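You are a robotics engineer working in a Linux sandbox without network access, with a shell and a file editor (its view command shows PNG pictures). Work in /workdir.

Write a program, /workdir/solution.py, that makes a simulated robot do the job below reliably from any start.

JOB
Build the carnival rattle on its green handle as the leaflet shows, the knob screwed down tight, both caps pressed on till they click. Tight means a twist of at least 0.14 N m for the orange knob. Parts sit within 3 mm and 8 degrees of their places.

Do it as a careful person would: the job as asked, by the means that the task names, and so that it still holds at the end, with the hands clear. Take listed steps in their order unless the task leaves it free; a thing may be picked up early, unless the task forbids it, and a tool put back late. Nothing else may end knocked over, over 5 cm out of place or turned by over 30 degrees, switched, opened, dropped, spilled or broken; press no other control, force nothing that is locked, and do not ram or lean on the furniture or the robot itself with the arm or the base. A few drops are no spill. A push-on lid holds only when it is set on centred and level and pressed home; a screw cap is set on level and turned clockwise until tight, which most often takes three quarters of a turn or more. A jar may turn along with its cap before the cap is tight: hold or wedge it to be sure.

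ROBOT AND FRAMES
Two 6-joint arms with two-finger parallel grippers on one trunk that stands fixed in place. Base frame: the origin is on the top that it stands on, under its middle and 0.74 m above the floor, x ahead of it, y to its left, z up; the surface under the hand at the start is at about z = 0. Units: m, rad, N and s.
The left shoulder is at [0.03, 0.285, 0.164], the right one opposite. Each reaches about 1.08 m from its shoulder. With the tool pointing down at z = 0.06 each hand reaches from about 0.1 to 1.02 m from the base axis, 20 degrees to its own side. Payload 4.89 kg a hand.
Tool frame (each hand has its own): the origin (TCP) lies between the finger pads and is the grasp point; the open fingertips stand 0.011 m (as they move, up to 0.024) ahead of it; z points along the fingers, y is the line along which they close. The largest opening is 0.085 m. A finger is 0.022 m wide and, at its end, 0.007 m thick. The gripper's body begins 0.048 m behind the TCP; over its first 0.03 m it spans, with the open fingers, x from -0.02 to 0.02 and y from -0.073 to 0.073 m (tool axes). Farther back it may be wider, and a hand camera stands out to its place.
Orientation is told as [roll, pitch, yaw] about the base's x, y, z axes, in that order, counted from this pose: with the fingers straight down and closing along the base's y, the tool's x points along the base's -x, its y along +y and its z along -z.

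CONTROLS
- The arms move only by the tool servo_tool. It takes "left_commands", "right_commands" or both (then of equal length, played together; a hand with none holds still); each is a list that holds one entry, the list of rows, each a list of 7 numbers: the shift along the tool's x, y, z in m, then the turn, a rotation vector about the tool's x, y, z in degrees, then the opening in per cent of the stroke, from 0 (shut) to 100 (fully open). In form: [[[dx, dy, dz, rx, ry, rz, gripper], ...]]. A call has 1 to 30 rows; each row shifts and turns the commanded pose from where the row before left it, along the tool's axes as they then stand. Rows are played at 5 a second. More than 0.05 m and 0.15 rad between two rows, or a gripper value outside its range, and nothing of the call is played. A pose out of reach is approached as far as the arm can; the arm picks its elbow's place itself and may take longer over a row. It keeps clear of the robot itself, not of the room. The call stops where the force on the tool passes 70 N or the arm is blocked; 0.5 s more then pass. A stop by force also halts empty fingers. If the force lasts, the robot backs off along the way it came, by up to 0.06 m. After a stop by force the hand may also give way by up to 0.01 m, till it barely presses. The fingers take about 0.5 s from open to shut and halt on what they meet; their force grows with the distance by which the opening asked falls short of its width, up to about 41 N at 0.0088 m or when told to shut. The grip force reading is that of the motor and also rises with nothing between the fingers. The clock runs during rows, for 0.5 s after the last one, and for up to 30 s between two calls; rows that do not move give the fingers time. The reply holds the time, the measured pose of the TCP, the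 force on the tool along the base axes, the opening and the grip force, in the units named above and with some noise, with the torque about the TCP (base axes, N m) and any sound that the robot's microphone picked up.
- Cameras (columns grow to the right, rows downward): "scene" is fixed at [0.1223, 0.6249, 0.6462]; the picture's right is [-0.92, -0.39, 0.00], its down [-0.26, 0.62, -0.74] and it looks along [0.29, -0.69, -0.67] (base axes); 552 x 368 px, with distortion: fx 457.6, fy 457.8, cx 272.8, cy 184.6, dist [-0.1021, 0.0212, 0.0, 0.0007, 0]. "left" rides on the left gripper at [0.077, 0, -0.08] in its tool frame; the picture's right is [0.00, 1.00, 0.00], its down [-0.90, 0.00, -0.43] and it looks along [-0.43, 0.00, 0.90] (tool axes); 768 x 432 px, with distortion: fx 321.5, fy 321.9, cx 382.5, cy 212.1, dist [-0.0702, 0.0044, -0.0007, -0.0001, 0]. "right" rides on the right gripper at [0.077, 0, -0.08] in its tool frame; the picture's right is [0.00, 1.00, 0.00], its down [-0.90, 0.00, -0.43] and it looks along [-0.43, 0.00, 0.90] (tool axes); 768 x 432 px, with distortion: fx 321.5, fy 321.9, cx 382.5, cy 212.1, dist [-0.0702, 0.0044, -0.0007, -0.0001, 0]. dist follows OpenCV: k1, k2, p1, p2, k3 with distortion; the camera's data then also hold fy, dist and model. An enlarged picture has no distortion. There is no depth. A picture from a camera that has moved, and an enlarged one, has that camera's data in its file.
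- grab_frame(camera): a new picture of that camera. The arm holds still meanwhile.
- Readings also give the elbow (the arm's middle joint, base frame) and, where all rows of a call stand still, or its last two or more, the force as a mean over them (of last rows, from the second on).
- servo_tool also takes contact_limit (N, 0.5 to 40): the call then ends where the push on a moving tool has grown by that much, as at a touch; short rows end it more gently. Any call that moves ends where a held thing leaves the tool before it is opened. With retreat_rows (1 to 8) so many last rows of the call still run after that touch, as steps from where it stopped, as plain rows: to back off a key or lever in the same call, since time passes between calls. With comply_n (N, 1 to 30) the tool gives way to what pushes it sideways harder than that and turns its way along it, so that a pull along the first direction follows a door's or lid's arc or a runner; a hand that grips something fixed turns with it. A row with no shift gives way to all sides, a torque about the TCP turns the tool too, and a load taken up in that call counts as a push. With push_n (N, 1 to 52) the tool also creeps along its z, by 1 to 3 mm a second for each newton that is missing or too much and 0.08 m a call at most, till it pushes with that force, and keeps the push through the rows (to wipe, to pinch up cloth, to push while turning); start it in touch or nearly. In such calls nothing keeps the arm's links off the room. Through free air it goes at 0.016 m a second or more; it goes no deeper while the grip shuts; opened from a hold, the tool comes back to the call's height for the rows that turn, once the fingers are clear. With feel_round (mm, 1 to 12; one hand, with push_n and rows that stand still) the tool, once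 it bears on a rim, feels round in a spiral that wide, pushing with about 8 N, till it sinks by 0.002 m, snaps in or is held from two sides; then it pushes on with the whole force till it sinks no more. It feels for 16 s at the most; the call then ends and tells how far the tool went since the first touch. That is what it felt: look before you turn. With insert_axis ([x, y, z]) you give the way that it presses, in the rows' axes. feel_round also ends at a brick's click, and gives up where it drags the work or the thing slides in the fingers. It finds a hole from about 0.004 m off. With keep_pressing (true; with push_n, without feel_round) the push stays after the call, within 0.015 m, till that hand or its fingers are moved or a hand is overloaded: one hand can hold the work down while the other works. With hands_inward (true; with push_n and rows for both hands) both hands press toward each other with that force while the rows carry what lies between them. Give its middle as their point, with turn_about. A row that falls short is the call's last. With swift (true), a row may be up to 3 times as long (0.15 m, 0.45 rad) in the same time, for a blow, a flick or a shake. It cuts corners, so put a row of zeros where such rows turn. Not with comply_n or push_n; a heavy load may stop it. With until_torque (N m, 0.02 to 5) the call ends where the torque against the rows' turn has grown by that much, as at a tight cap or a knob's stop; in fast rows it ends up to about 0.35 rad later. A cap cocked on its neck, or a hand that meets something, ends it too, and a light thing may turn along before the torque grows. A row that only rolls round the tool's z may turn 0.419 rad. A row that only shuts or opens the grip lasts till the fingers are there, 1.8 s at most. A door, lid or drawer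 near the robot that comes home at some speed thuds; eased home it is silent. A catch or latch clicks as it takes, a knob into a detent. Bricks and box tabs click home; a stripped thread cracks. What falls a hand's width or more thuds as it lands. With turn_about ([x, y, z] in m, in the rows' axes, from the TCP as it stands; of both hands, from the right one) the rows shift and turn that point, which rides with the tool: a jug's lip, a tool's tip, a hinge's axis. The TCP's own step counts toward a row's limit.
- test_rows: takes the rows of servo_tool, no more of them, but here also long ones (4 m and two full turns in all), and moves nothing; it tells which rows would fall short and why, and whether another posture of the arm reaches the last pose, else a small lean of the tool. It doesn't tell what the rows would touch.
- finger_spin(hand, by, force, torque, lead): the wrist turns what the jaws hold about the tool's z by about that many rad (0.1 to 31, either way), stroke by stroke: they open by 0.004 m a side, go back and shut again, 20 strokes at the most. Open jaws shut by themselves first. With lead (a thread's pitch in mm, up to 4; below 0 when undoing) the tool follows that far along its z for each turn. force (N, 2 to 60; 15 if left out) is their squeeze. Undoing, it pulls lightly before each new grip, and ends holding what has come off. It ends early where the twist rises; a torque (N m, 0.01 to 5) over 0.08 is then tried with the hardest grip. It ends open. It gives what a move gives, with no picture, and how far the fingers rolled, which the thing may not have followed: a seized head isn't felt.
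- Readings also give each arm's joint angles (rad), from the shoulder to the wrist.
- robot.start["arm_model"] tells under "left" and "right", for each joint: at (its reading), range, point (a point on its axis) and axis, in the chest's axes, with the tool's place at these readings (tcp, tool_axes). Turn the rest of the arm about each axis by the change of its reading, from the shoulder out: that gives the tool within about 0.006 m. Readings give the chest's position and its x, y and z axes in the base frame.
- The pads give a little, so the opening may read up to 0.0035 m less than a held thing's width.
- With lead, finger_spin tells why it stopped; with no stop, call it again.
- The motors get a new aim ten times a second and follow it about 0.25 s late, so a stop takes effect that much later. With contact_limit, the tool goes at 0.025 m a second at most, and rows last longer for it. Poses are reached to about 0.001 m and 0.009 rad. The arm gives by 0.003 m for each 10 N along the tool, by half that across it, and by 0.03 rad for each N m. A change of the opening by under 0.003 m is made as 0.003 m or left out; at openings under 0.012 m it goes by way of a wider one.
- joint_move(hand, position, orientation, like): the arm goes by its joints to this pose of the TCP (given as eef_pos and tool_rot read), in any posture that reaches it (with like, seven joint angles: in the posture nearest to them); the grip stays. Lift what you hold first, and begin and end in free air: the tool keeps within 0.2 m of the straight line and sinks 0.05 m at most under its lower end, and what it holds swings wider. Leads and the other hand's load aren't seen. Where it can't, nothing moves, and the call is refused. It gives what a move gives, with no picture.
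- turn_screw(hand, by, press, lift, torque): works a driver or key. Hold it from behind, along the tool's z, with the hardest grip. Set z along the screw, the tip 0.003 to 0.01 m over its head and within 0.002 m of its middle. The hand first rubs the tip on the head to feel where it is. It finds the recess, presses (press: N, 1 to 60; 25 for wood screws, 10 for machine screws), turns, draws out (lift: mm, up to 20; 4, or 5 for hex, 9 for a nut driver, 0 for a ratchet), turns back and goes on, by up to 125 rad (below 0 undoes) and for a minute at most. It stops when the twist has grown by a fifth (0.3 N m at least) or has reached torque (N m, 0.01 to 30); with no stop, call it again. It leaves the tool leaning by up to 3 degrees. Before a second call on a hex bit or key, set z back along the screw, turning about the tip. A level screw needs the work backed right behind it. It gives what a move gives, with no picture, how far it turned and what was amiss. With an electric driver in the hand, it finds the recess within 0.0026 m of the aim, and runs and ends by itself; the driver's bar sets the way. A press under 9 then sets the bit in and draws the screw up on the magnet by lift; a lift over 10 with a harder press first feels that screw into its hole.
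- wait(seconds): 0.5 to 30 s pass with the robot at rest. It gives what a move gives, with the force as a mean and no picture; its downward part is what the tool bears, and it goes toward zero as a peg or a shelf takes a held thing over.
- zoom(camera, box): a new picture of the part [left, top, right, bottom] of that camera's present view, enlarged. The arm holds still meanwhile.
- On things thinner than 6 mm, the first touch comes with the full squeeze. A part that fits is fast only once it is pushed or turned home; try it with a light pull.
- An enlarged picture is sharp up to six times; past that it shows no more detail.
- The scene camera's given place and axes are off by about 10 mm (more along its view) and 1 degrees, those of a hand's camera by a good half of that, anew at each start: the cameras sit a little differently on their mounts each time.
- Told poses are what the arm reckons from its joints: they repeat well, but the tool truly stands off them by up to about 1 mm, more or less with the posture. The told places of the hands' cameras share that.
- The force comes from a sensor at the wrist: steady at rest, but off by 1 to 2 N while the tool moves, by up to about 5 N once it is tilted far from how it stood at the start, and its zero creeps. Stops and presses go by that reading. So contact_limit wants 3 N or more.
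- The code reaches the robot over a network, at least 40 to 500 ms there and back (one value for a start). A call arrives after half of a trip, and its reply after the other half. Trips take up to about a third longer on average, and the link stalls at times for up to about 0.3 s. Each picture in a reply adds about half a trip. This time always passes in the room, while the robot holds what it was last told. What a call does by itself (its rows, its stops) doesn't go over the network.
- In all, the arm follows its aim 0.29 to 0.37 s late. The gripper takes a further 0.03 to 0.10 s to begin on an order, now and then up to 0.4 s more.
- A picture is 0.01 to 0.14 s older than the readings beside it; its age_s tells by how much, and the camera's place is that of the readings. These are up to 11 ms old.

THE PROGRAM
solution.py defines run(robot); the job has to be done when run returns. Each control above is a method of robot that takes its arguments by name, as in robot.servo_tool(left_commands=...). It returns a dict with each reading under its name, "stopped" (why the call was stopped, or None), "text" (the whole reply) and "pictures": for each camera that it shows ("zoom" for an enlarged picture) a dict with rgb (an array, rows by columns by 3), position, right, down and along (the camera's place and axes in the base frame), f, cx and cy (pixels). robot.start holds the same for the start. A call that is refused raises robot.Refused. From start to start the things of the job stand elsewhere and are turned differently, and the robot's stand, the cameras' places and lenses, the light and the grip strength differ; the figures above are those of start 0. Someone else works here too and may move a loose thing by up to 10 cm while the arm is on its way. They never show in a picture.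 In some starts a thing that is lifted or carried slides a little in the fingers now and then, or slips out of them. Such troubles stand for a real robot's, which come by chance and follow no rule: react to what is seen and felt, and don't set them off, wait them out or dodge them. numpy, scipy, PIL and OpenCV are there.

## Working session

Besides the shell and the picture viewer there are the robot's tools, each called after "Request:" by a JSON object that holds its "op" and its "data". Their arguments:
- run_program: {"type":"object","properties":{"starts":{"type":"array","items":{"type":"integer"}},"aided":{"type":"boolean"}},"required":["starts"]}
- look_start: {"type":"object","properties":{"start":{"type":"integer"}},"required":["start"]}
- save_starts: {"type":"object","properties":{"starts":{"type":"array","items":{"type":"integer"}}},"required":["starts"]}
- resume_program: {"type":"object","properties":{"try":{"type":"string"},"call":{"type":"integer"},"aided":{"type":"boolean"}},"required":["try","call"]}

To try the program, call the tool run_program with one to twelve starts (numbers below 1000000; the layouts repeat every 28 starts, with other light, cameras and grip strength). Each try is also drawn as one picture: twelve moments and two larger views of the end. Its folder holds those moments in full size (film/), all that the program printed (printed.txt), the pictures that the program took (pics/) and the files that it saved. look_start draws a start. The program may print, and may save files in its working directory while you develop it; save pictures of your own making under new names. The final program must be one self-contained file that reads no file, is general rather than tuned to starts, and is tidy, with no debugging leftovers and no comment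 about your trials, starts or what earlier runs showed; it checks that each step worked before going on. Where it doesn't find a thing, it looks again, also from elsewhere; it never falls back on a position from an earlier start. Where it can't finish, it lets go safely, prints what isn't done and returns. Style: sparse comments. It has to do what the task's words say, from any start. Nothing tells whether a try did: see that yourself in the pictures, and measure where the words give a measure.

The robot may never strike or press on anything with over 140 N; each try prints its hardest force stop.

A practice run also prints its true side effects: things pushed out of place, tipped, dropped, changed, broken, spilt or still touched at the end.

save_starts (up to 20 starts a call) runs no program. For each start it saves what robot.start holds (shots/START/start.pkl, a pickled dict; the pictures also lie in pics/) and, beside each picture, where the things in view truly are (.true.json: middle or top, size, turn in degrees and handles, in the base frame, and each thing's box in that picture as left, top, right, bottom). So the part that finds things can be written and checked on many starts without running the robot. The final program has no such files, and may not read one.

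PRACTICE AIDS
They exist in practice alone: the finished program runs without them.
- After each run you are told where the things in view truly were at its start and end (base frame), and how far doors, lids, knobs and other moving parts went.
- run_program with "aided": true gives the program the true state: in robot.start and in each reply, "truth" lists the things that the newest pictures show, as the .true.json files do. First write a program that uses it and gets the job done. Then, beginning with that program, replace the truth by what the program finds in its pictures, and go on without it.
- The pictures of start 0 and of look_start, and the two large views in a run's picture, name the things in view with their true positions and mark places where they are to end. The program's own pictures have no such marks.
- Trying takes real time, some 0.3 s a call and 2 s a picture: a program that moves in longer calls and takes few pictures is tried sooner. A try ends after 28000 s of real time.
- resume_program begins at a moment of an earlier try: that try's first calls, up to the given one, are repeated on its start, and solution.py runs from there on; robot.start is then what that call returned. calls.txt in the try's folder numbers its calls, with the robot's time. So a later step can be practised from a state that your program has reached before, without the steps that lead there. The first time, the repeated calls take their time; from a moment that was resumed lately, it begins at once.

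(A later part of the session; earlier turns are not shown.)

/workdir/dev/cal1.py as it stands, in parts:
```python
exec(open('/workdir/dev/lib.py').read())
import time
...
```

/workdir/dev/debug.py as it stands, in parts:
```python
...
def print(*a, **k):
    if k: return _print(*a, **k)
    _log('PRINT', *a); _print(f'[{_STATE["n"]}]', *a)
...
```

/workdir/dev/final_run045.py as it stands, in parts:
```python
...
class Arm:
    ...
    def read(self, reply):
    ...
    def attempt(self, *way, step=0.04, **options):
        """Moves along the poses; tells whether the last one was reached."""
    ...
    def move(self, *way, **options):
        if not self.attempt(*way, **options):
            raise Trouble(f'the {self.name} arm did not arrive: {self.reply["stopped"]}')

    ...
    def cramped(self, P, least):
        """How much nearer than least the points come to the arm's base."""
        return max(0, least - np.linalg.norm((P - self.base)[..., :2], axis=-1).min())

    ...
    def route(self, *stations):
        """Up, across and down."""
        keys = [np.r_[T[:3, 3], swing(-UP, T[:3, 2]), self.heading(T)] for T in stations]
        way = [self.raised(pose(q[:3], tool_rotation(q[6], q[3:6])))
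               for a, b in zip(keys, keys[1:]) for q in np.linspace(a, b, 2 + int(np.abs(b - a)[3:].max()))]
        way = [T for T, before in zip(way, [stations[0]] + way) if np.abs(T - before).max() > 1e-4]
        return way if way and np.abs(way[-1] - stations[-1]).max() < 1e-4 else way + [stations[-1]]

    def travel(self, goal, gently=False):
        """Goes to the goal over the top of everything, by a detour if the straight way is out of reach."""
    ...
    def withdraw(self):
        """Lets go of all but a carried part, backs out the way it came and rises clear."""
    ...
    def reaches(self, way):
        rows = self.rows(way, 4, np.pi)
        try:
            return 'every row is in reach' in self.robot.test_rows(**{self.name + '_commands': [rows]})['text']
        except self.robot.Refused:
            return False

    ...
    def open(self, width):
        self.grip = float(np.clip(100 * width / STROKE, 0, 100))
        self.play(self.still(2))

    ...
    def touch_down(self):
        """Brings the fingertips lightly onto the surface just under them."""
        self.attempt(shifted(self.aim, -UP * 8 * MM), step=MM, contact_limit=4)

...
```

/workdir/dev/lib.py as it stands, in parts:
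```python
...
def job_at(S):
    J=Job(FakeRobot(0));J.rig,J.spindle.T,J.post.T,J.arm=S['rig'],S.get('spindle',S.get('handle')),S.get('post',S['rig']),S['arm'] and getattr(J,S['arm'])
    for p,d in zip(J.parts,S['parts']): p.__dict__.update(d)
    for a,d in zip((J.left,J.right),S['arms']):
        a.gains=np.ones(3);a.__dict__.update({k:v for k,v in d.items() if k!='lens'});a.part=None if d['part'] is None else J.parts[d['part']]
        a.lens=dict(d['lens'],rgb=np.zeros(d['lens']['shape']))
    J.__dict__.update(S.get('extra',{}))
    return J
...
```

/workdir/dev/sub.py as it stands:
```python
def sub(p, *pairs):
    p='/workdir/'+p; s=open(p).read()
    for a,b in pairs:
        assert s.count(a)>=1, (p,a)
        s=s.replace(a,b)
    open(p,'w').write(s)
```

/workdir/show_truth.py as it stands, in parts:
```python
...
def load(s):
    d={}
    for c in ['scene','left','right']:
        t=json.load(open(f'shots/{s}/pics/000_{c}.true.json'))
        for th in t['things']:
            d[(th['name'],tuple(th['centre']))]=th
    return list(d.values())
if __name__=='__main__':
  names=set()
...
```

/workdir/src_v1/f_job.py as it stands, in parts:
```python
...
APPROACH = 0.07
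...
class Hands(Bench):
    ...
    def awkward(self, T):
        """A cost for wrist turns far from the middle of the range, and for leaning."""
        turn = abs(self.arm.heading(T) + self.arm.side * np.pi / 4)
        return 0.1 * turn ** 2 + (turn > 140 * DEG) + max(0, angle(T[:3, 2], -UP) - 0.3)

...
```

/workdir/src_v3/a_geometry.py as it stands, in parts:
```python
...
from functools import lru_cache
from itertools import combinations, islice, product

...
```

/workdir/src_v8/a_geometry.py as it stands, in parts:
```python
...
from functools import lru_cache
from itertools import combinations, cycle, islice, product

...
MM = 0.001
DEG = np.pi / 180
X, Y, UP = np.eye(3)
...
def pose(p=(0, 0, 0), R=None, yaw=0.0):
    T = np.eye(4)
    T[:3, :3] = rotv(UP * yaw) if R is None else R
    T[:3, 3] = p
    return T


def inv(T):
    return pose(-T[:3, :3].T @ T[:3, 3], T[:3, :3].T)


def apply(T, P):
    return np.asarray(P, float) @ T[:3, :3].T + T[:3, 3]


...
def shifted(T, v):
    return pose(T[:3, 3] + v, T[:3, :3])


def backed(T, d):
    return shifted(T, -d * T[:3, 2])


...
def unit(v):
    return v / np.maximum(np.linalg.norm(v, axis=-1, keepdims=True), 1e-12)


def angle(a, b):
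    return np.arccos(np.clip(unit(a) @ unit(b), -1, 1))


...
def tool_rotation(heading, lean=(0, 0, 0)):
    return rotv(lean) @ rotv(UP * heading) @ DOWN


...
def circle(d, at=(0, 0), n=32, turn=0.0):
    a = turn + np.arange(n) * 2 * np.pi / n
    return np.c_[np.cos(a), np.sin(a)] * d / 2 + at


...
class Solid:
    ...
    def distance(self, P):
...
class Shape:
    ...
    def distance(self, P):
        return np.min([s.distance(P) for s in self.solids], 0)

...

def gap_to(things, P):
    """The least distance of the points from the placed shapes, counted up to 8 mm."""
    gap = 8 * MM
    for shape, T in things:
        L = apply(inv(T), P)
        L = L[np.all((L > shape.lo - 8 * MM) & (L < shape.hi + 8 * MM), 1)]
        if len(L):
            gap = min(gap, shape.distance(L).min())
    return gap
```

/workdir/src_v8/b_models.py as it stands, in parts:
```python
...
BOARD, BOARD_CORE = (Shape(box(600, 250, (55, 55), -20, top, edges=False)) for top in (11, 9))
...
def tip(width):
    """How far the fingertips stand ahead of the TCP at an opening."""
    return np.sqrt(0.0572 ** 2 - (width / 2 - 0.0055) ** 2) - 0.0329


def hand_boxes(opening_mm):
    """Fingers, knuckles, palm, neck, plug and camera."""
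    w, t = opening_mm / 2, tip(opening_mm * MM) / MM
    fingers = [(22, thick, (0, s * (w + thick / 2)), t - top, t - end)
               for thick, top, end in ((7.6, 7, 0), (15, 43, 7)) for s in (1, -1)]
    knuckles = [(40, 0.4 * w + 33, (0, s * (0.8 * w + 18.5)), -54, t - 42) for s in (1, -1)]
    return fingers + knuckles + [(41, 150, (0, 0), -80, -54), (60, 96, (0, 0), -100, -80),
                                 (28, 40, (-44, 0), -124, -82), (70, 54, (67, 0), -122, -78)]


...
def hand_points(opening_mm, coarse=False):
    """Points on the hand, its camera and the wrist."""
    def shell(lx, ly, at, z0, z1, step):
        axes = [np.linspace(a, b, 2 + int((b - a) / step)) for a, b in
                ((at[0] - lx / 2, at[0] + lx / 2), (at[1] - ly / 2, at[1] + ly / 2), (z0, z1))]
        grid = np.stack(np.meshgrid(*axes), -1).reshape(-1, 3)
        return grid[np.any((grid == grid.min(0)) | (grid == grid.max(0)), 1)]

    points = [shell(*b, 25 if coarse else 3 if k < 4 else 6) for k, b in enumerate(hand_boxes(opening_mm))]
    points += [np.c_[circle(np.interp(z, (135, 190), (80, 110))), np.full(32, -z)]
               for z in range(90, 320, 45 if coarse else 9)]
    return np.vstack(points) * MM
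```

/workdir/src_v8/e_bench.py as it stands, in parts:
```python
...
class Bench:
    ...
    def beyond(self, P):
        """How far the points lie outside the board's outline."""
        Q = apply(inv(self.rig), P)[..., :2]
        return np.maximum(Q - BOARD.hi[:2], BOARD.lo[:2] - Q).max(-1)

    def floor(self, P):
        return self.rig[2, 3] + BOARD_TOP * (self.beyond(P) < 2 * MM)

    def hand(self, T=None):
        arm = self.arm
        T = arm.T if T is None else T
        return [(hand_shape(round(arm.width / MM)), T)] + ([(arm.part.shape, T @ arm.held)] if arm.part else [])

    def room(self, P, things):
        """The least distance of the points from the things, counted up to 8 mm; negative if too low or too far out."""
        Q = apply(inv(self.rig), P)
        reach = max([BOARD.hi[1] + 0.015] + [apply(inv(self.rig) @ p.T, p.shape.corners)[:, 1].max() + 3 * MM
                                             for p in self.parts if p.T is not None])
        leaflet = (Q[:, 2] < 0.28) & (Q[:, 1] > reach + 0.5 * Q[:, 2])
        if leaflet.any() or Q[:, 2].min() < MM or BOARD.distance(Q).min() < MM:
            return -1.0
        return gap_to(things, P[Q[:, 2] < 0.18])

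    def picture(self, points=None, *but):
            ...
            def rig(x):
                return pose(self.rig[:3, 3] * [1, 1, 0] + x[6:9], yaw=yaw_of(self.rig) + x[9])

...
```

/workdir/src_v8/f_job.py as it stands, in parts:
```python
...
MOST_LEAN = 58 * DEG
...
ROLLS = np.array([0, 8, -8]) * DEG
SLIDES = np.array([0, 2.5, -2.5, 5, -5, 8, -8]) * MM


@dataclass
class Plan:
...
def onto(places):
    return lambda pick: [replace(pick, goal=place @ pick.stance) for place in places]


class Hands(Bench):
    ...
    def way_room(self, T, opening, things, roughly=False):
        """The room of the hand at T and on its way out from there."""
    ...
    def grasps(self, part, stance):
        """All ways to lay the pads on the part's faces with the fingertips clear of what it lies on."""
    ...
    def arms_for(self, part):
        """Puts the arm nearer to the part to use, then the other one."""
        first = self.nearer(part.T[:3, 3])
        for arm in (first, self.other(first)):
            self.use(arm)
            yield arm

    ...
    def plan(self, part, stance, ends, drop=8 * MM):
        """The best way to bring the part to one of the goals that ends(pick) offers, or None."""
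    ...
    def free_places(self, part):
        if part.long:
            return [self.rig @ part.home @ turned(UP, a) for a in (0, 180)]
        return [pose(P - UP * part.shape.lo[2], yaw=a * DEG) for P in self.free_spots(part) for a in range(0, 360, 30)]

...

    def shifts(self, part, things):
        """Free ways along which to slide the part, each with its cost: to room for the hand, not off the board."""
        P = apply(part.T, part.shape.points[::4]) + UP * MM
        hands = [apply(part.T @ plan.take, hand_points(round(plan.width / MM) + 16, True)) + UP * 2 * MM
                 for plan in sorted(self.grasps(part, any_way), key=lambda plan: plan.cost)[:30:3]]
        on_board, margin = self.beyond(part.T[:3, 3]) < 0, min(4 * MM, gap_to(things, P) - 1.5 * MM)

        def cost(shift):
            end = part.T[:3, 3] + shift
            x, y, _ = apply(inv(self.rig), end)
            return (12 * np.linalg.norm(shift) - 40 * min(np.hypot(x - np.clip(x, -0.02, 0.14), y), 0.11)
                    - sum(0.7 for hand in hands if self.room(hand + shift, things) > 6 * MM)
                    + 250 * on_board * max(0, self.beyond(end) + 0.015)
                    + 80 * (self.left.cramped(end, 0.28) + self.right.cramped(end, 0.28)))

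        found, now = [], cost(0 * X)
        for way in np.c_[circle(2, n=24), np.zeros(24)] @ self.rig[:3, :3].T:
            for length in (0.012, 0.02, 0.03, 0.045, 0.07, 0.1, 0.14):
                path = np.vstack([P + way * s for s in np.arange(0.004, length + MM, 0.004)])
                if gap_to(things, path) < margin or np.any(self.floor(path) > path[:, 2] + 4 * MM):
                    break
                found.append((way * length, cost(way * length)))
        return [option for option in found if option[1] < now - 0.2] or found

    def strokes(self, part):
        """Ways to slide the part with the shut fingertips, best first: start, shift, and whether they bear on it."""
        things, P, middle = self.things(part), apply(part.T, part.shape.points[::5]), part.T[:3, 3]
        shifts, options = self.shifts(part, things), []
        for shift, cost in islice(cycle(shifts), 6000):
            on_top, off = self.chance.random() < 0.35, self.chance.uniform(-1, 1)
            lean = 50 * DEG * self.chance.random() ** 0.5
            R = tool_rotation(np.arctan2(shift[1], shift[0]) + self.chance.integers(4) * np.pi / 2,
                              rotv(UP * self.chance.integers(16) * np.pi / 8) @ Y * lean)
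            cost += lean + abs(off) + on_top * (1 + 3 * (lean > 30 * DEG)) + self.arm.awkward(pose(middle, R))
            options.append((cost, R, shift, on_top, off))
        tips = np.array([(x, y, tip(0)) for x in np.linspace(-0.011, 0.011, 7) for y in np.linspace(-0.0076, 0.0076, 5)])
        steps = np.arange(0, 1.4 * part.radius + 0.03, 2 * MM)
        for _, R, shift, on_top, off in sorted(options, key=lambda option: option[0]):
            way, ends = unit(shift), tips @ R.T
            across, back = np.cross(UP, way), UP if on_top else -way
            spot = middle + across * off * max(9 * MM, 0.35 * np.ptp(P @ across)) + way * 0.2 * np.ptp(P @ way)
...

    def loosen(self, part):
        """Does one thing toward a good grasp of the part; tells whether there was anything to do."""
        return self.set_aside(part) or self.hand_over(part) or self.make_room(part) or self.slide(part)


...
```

View /tmp/m.png

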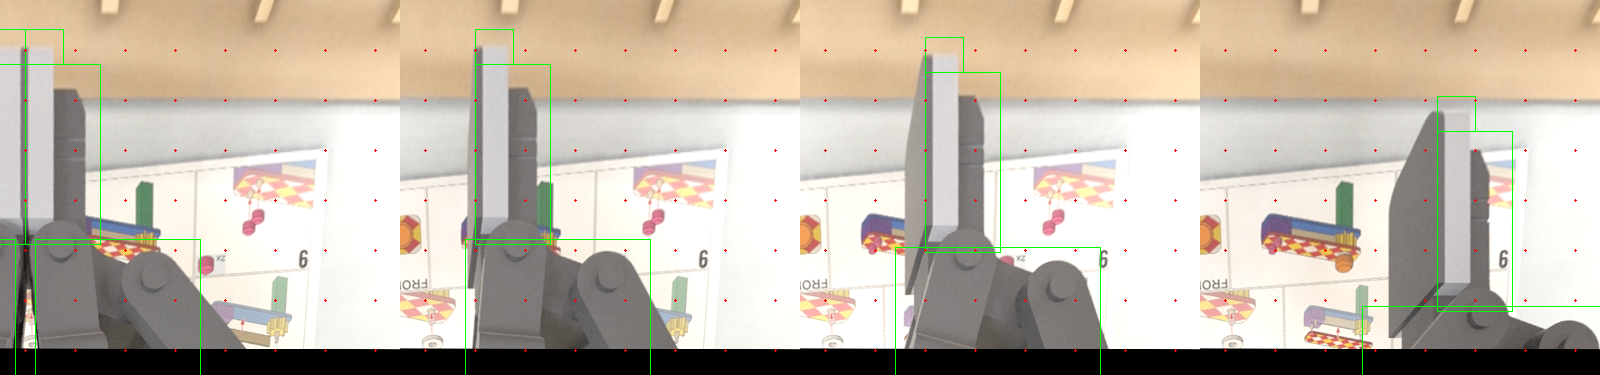

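```bash
cd /workdir && grep -n "gap_to\|islice\|cycle\|\.room(" src/*.py | cut -c1-150; python3 - <<'E'
import sys,re
sys.path.insert(0,'dev')
from sub import sub
f=[x for x in ('a_geometry','b_models') if 'def gap_to' in open(f'src/{x}.py').read()][0]
sub(f'src/{f}.py',
('''def gap_to(things, P):
    """The least distance of the points from the placed shapes, counted up to 8 mm."""
    gap = 8 * MM
    for shape, T in things:
        L = apply(inv(T), P)
        L = L[np.all((L > shape.lo - 8 * MM) & (L < shape.hi + 8 * MM), 1)]
        if len(L):
            gap = min(gap, shape.distance(L).min())
    return gap
''','''def gaps(things, P):
    """The distance of each point from the placed shapes, counted up to 8 mm."""
    gap = np.full(len(P), 8 * MM)
    for shape, T in things:
        L = apply(inv(T), P)
        near = np.flatnonzero(np.all((L > shape.lo - 8 * MM) & (L < shape.hi + 8 * MM), 1))
        if len(near):
            gap[near] = np.minimum(gap[near], shape.distance(L[near]))
    return gap


def gap_to(things, P):
    return gaps(things, P).min()
'''))
sub('src/b_models.py',
("((7.6, 7, 0), (15, 43, 7))","((7.6, 7, 0), (14, 43, 7))"),
('''    points += [np.c_[circle(np.interp''','''    link = np.linspace((7, opening_mm / 2 + 34, tip(opening_mm * MM) / MM - 50), (7, 66, -65), 4 if coarse else 14)
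    points += [link * (x, y, 1) for x, y in product((1, -1), repeat=2)]
    points += [np.c_[circle(np.interp'''),
('"""Points on the hand, its camera and the wrist."""','"""Points on the hand, its outer links, its camera and the wrist."""'))
sub('src/e_bench.py',
('''        """The least distance of the points from the things, counted up to 8 mm; negative if too low or too far out."""
''','''        """The least distance of a set of points (or of each set) from the things; negative if too low or far out."""
'''),
('''        leaflet = (Q[:, 2] < 0.28) & (Q[:, 1] > reach + 0.5 * Q[:, 2])
        if leaflet.any() or Q[:, 2].min() < MM or BOARD.distance(Q).min() < MM:
            return -1.0
        return gap_to(things, P[Q[:, 2] < 0.18])
''','''        y, z = Q[..., 1], Q[..., 2]
        barred = np.any((z < 0.28) & (y > reach + 0.5 * z) | (z < MM) | (BOARD.distance(Q) < MM), -1, keepdims=True)
        gap, low = np.where(barred, -1.0, 8 * MM + 0 * z), (z < 0.18) & ~barred
        gap[low] = gaps(things, P[low])
        return gap.min(-1)
'''))
s=open('src/f_job.py').read()
a=s.index('    def shifts(self, part, things):'); b=s.index('    def loosen(self, part):')
s=s[:a]+'''    def shifts(self, part, things):
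        """Directions in which the part can slide, each with lengths and their costs: low where it is easy to grip."""
        P = apply(part.T, part.shape.points[::4]) + UP * MM
        plans = sorted(self.grasps(part, any_way), key=lambda plan: plan.cost)
        plans = plans[::len(plans) // 250 + 1]
        hands = [apply(part.T @ plan.take, hand_points(round(plan.width / MM) + 10, True)) for plan in plans]
        hands = np.array([hand[np.linspace(0, len(hand) - 1, 600).astype(int)] for hand in hands]).reshape(-1, 600, 3)
        efforts = np.array([plan.cost - plans[0].cost for plan in plans])
        on_board, margin = self.beyond(part.T[:3, 3]) < 0, min(4 * MM, gap_to(things, P) - 1.5 * MM)

        def cost(shift):
            end = part.T[:3, 3] + shift
            x, y, _ = apply(inv(self.rig), end)
            return (12 * np.linalg.norm(shift) - 40 * min(np.hypot(x - np.clip(x, -0.02, 0.14), y), 0.11)
                    + efforts[self.room(hands + shift + UP * 2 * MM, things) > 3 * MM].min(initial=7)
                    + 250 * on_board * max(0, self.beyond(end) + 0.015)
                    + 80 * (self.left.cramped(end, 0.28) + self.right.cramped(end, 0.28)))

        for way in np.c_[circle(2, n=24), np.zeros(24)] @ self.rig[:3, :3].T:
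            stops = []
            for length in (0.008, 0.014, 0.022, 0.032, 0.045, 0.07, 0.1, 0.14):
                path = np.vstack([P + way * s for s in np.arange(0.004, length + MM, 0.004)])
                if gap_to(things, path) < margin or np.any(self.floor(path) > path[:, 2] + 4 * MM):
                    break
                stops.append((length, cost(way * length)))
            if stops:
                yield way, stops

    def behind(self, part, way, n=2500):
        """Random poses of the shut hand with the fingertips low behind the part, and a cost for each."""
        P, middle, across = apply(part.T, part.shape.points), part.T[:3, 3], np.cross(UP, way)
        axis, lean, off, quarter = self.chance.uniform((0, 0, -1, 0), (2 * np.pi, 1, 1, 4), (n, 1, 4)).transpose(2, 0, 1)
        lean = MOST_LEAN * lean ** 0.4
        R = tool_rotation(axis + quarter // 1 * np.pi / 2, lean * (X * np.cos(axis) + Y * np.sin(axis)))
        tips = FINGERTIPS @ R.transpose(0, 2, 1)
        rise = tips[..., 2] - tips[..., 2].min(1, keepdims=True)
        low = rise < P[:, 2].max() - self.floor(middle)
        at = middle - (tips * low[..., None]).sum(1) / low.sum(1, keepdims=True)
        at += across * off * max(7 * MM, 0.35 * np.ptp(P @ across))
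        at[:, 2] = self.floor(middle) + 2 * MM - tips[..., 2].min(1)
        lanes = middle @ across + np.arange(-0.11, 0.11, MM)
        rear = [(P @ way)[np.abs(P @ across - lane) < 2 * MM].min(initial=9) for lane in lanes]
        tips += at[:, None]
        at -= way * (np.where(low, tips @ way - np.interp(tips @ across, lanes, rear), -9).max(1) + 3 * MM)[:, None]
        askew = np.abs(way @ R)[:, :2].min(1)
        return R, at, (lean + np.abs(off))[:, 0] + 2 * askew + 100 * (np.linalg.norm(at - middle, axis=1) > 0.2)

    def strokes(self, part):
        """Ways to push the part with the shut fingertips, best first, as the tool's first pose and its shift."""
        things, options = self.things(part), []
        for way, stops in self.shifts(part, things):
            R, at, costs = self.behind(part, way)
            hands = hand_points(0, True) @ R.transpose(0, 2, 1) + at[:, None]
            free = np.flatnonzero((self.room(hands, things) > MM) & (costs < 100))[:150]
            for length, cost in stops:
                shift = way * (length + 3 * MM)
                free = free[self.room(hands[free] + shift, things) > MM]
                options += [(cost + costs[k], pose(at[k], R[k]), shift) for k in free]
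        return [(T, shift, cost) for cost, T, shift in options]

    def slide(self, part):
        """Pushes a part that cannot be gripped where it lies into the open; tells whether there was a way."""
        if self.arm.part or part.T[2, 3] > 0.06:
            return False
        things, strokes = self.things(part), self.strokes(part)

        def clear(T, shift):
            return (all(self.way_room(shifted(T, shift * k), 0, things) > 0.8 * MM for k in (1, 0, 0.5, 0.25, 0.75))
                    and self.way_room(T, 0, [(part.shape, part.T)]) > MM)

        for arm in self.arms_for(part):
            strokes.sort(key=lambda stroke: stroke[2] + arm.awkward(stroke[0]))
            for T, shift, _ in islice((stroke for stroke in strokes if clear(*stroke[:2])), 25):
                if arm.reaches(arm.route(arm.aim, backed(T, APPROACH)) + [T, shifted(T, shift)]):
                    self.push(T, shift)
                    part.fell, part.T = shifted(part.T, (arm.T - T)[:3, 3] * (1 - UP)), None
                    arm.attempt(shifted(arm.T, UP * 2 * MM - unit(shift) * 3 * MM))
                    arm.exit = backed(arm.aim, APPROACH)[:3, 3]
                    arm.withdraw()
                    return True
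        return False

    def push(self, T, shift):
        """Sets the shut fingertips down at T and moves them along, just over the surface."""
        arm = self.arm
        arm.grip = 0.0
        arm.travel(backed(T, APPROACH), gently=True)
        arm.exit = arm.aim[:3, 3]
        arm.move(shifted(T, UP * MM), step=5 * MM, contact_limit=6)
        arm.touch_down()
        for _ in range(2):
            z = max(arm.T[2, 3] + 0.6 * MM, T[2, 3] - 4 * MM)
            arm.attempt(pose(np.r_[arm.T[:2, 3], z], T[:3, :3]))
            if arm.attempt(pose(np.r_[(T[:3, 3] + shift)[:2], z], T[:3, :3]), step=4 * MM, contact_limit=4):
                return

'''+s[b:]
s=s.replace('''SLIDES = np.array([0, 2.5, -2.5, 5, -5, 8, -8]) * MM
''','''SLIDES = np.array([0, 2.5, -2.5, 5, -5, 8, -8]) * MM
FINGERTIPS = np.array([(x, y * (7.6 if back < 7 else 14), tip(0) / MM - back) for back in (0, 7, 14, 21)
                       for x in np.linspace(-11, 11, 7) for y in np.linspace(-1, 1, 5)]) * MM
''')
open('src/f_job.py','w').write(s)
sub('src/a_geometry.py',("from itertools import combinations, cycle, islice, product","from itertools import combinations, islice, product"))
E
cat > dev/t9.py <<'E'
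import sys
exec(open('/workdir/dev/lib.py').read())
from multiprocessing import Pool
S=pickle.load(open('/workdir/runs/046_start1023/debug.pkl','rb'))['snaps'][286]
def setup(name):
    J=job_at(S); J.arm=J.right
    for a in (J.left,J.right): a.reaches=lambda way: True; a.T=a.aim
    J.arms_for=lambda part:[J.right]
    part={'cap':J.caps[1],'knob':J.knob,'washer':J.washer,'cog':J.cog,'block':J.block}[name]
    for p in J.parts[J.parts.index(part):]: p.T,p.placed=None,False
    return J,part
def case(a):
    name,x,y=a
    J,part=setup(name); t=time.process_time()
    P=apply(J.rig,(x*MM,y*MM,0)); part.T=pose(np.r_[P[:2],J.floor(P)-part.shape.lo[2]],yaw=0.3)
    if gap_to(J.things(part),apply(part.T,part.shape.points))<0.5*MM: return f'{a} inside'
    out=[]
    for k in range(5):
        if J.plan(part,righting,onto(J.free_places(part))): out.append('GRASP'); break
        things=J.things(part); st=J.strokes(part); st.sort(key=lambda s:s[2]+J.arm.awkward(s[0])); n=len(st)
        ok=next((s for s in st if all(J.way_room(shifted(s[0],s[1]*k),0,things)>0.8*MM for k in (1,0,.5,.25,.75)) and J.way_room(s[0],0,[(part.shape,part.T)])>MM),None)
        if ok is None: out.append(f'STUCK({n})'); continue
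        T,shift,c=ok; part.T=shifted(part.T,shift-unit(shift)*3*MM)
        out.append(f'{(apply(inv(J.rig),part.T[:3,3])[:2]*1e3).round().astype(int)}l{angle(T[:3,2],-UP)/DEG:.0f}n{n}')
    return f'{a} '+' '.join(out)+f' {time.process_time()-t:.0f}s'
if __name__=='__main__':
    with Pool(os.cpu_count()) as p:
        for r in p.imap(case,eval(sys.argv[1])): print(r,flush=True)
E
nproc; OMP_NUM_THREADS=1 OPENBLAS_NUM_THREADS=1 python3 dev/t9.py "[('cap',83,10),('cap',90,0),('knob',55,0),('cap',36,0)]"
```

```text
src/a_geometry.py:5:from itertools import combinations, cycle, islice, product
src/a_geometry.py:218:def gap_to(things, P):
src/e_bench.py:101:        return gap_to(things, P[Q[:, 2] < 0.18])
src/e_bench.py:218:        return not (taken or sunk) and gap_to(self.things(part)[1:], P) > -2.9 * MM
src/e_bench.py:222:        return gap_to(self.things(part), P) < 4 * MM or np.ptp(self.floor(P)) > 0
src/e_bench.py:252:            if self.room(apply(S, hand_points(85, True)), []) > 0 and eye[0] > 0.17:
src/f_job.py:69:                gap = min(gap, self.room(apply(S, hand_points(round(opening / MM), coarse)), things))
src/f_job.py:77:        return gap_to(things, np.vstack([apply(S, load) for S in way])) > -1.4 * MM
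src/f_job.py:305:            if gap_to(giver, apply(sequel.take, hand_points(round(sequel.opening / MM)))) > 7 * MM:
src/f_job.py:339:        on_board, margin = self.beyond(part.T[:3, 3]) < 0, min(4 * MM, gap_to(things, P) - 1.5 * MM)
src/f_job.py:345:                    - sum(0.7 for hand in hands if self.room(hand + shift, things) > 6 * MM)
src/f_job.py:353:                if gap_to(things, path) < margin or np.any(self.floor(path) > path[:, 2] + 4 * MM):
src/f_job.py:362:        for shift, cost in islice(cycle(shifts), 6000):
src/f_job.py:387:            for T, shift, on_top in islice(self.strokes(part), 25):
2
('cap', 83, 10) [85  2]l41n292 [85 -6]l39n167 [87  2]l44n345 [89 10]l52n98 [91  2]l36n83 125s
('cap', 90, 0) [92  8]l48n28 [92  0]l42n1 [92 14]l52n6 [92  6]l40n5 [92 -2]l40n1 96s
('knob', 55, 0) [55 32]l53n1669 GRASP 30s
('cap', 36, 0) [36  8]l52n27 [36  0]l37n28 [36  8]l50n31 [36  0]l39n13 [36  8]l54n20 98s
```

```bash
cd /workdir && ls && ls src src_v8 dev && wc -l src/*.py solution.py && cmp solution.py dev/final_run045.py && echo same
```

```text
dev
pics
runs
shots
show_truth.py
solution.py
src
src_v1
src_v2
src_v3
src_v4_sweep
src_v5
src_v6
src_v7
src_v8
start0
dev:
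an1.py
an2.py
an3.py
base0.py
build.py
c1.py
c2.py
cal1.py
cal2.py
cal3.py
cal4.py
cal5.py
cal6.py
cal7.py
col1.py
debug.py
e_cut.py
e_drag.py
e_drop.py
e_map.py
e_reach.py
e_shape.py
e_under.py
exp1.py
final_run039.py
final_run045.py
fit2.py
fitdim.py
l.sh
lib.py
models_fit.py
mont.py
motion0.py
mounts.pkl
plan1.py
s.sh
sub.py
t1.py
t2.py
t3.py
t4.py
t5.py
t6.py
t7.py
t8.py
t9.py
u.sh
v.py

src:
a_geometry.py
b_models.py
c_vision.py
d_arm.py
e_bench.py
f_job.py

src_v8:
a_geometry.py
b_models.py
c_vision.py
d_arm.py
e_bench.py
f_job.py
   230 src/a_geometry.py
   154 src/b_models.py
   201 src/c_vision.py
   198 src/d_arm.py
   373 src/e_bench.py
   655 src/f_job.py
  1779 solution.py
  3590 total
same
```

```bash
cd /workdir && for f in src/*.py; do b=$(basename $f); echo "=== $b"; diff src_v8/$b $f | wc -l; done; cat dev/t9.py; cat dev/e_cut.py; cat dev/e_under.py
```

```text
=== a_geometry.py
25
=== b_models.py
11
=== c_vision.py
0
=== d_arm.py
0
=== e_bench.py
15
=== f_job.py
136
import sys
exec(open('/workdir/dev/lib.py').read())
from multiprocessing import Pool
S=pickle.load(open('/workdir/runs/046_start1023/debug.pkl','rb'))['snaps'][286]
def setup(name):
    J=job_at(S); J.arm=J.right
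    for a in (J.left,J.right): a.reaches=lambda way: True; a.T=a.aim
    J.arms_for=lambda part:[J.right]
    part={'cap':J.caps[1],'knob':J.knob,'washer':J.washer,'cog':J.cog,'block':J.block}[name]
    for p in J.parts[J.parts.index(part):]: p.T,p.placed=None,False
    return J,part
def case(a):
    name,x,y=a
    J,part=setup(name); t=time.process_time()
    P=apply(J.rig,(x*MM,y*MM,0)); part.T=pose(np.r_[P[:2],J.floor(P)-part.shape.lo[2]],yaw=0.3)
    if gap_to(J.things(part),apply(part.T,part.shape.points))<0.5*MM: return f'{a} inside'
    out=[]
    for k in range(5):
        if J.plan(part,righting,onto(J.free_places(part))): out.append('GRASP'); break
        things=J.things(part); st=J.strokes(part); st.sort(key=lambda s:s[2]+J.arm.awkward(s[0])); n=len(st)
        ok=next((s for s in st if all(J.way_room(shifted(s[0],s[1]*k),0,things)>0.8*MM for k in (1,0,.5,.25,.75)) and J.way_room(s[0],0,[(part.shape,part.T)])>MM),None)
        if ok is None: out.append(f'STUCK({n})'); continue
        T,shift,c=ok; part.T=shifted(part.T,shift-unit(shift)*3*MM)
        out.append(f'{(apply(inv(J.rig),part.T[:3,3])[:2]*1e3).round().astype(int)}l{angle(T[:3,2],-UP)/DEG:.0f}n{n}')
    return f'{a} '+' '.join(out)+f' {time.process_time()-t:.0f}s'
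if __name__=='__main__':
    with Pool(os.cpu_count()) as p:
        for r in p.imap(case,eval(sys.argv[1])): print(r,flush=True)

def experiment(robot):
    class Enough(BaseException): pass
    inner = robot._r
    t0 = inner.start['time_s']
    class Tap:
        start, Refused = inner.start, inner.Refused
        def __getattr__(s, name):
            def call(**k):
                r = getattr(inner, name)(**k)
                if _STATE['t'] > t0 + 520: raise Enough
                return r
            return call
    robot._r = Tap()
    _strokes = Job.strokes
    def strokes(J, part):
        for T, shift, on_top in _strokes(J, part):
            _log('stroke', apply(inv(J.rig), T[:3, 3] + T[:3, 2] * tip(0)) * 1e3, 'z', J.rig[:3, :3].T @ T[:3, 2], 'y', J.rig[:3, :3].T @ T[:3, 1], 'shift', J.rig[:3, :3].T @ shift * 1e3, on_top)
            yield T, shift, on_top
    Job.strokes = strokes
    _assemble = Job.assemble
    def assemble(J):
        for a in (J.left, J.right): a.aim, a.exit = a.T, None
        J.arm = max((J.left, J.right), key=lambda a: np.linalg.norm((a.T - a.rest)[:3, 3]))
        J.caps[1].T = None
        _assemble(J)
    Job.assemble = assemble
    with suppress(Enough):
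        _run(robot)

def experiment(robot):
    rng = np.random.default_rng(int(robot.start['pictures']['scene']['rgb'].sum()))
    class Enough(Exception): pass
    _assemble = Job.assemble
    def assemble(J):
        S = dict(knob=(56, 0), c0=(141, 3), c1=(10, -33)) if J.rig[1, 3] > 0.1 else dict(c0=(66, -4), c1=(118, 33), knob=(0, -41))
        _print('setup', S)
        for key, p in (('c0', J.caps[0]), ('c1', J.caps[1]), ('knob', J.knob)):
            def put():
                J.locate(p)
                J.free_places = lambda part: [pose(apply(J.rig, (S[key][0] * MM, S[key][1] * MM, BOARD_TOP)) - UP * part.shape.lo[2], yaw=a * DEG) for a in range(0, 360, 30)]
                try: _print(key, J.set_aside(p))
                finally: del J.free_places
            J.persist(put)
        J.clear_site = lambda p: None
        _assemble(J)
    Job.assemble = assemble
    inner = robot._r
    class Tap:
        start, Refused = inner.start, inner.Refused
        def __getattr__(s, name):
            def call(**k):
                r = getattr(inner, name)(**k)
                if _STATE['t'] > 1900 or time.process_time() > 900: raise Enough
                return r
            return call
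    robot._r = Tap()
    with suppress(Enough):
        _run(robot)
```

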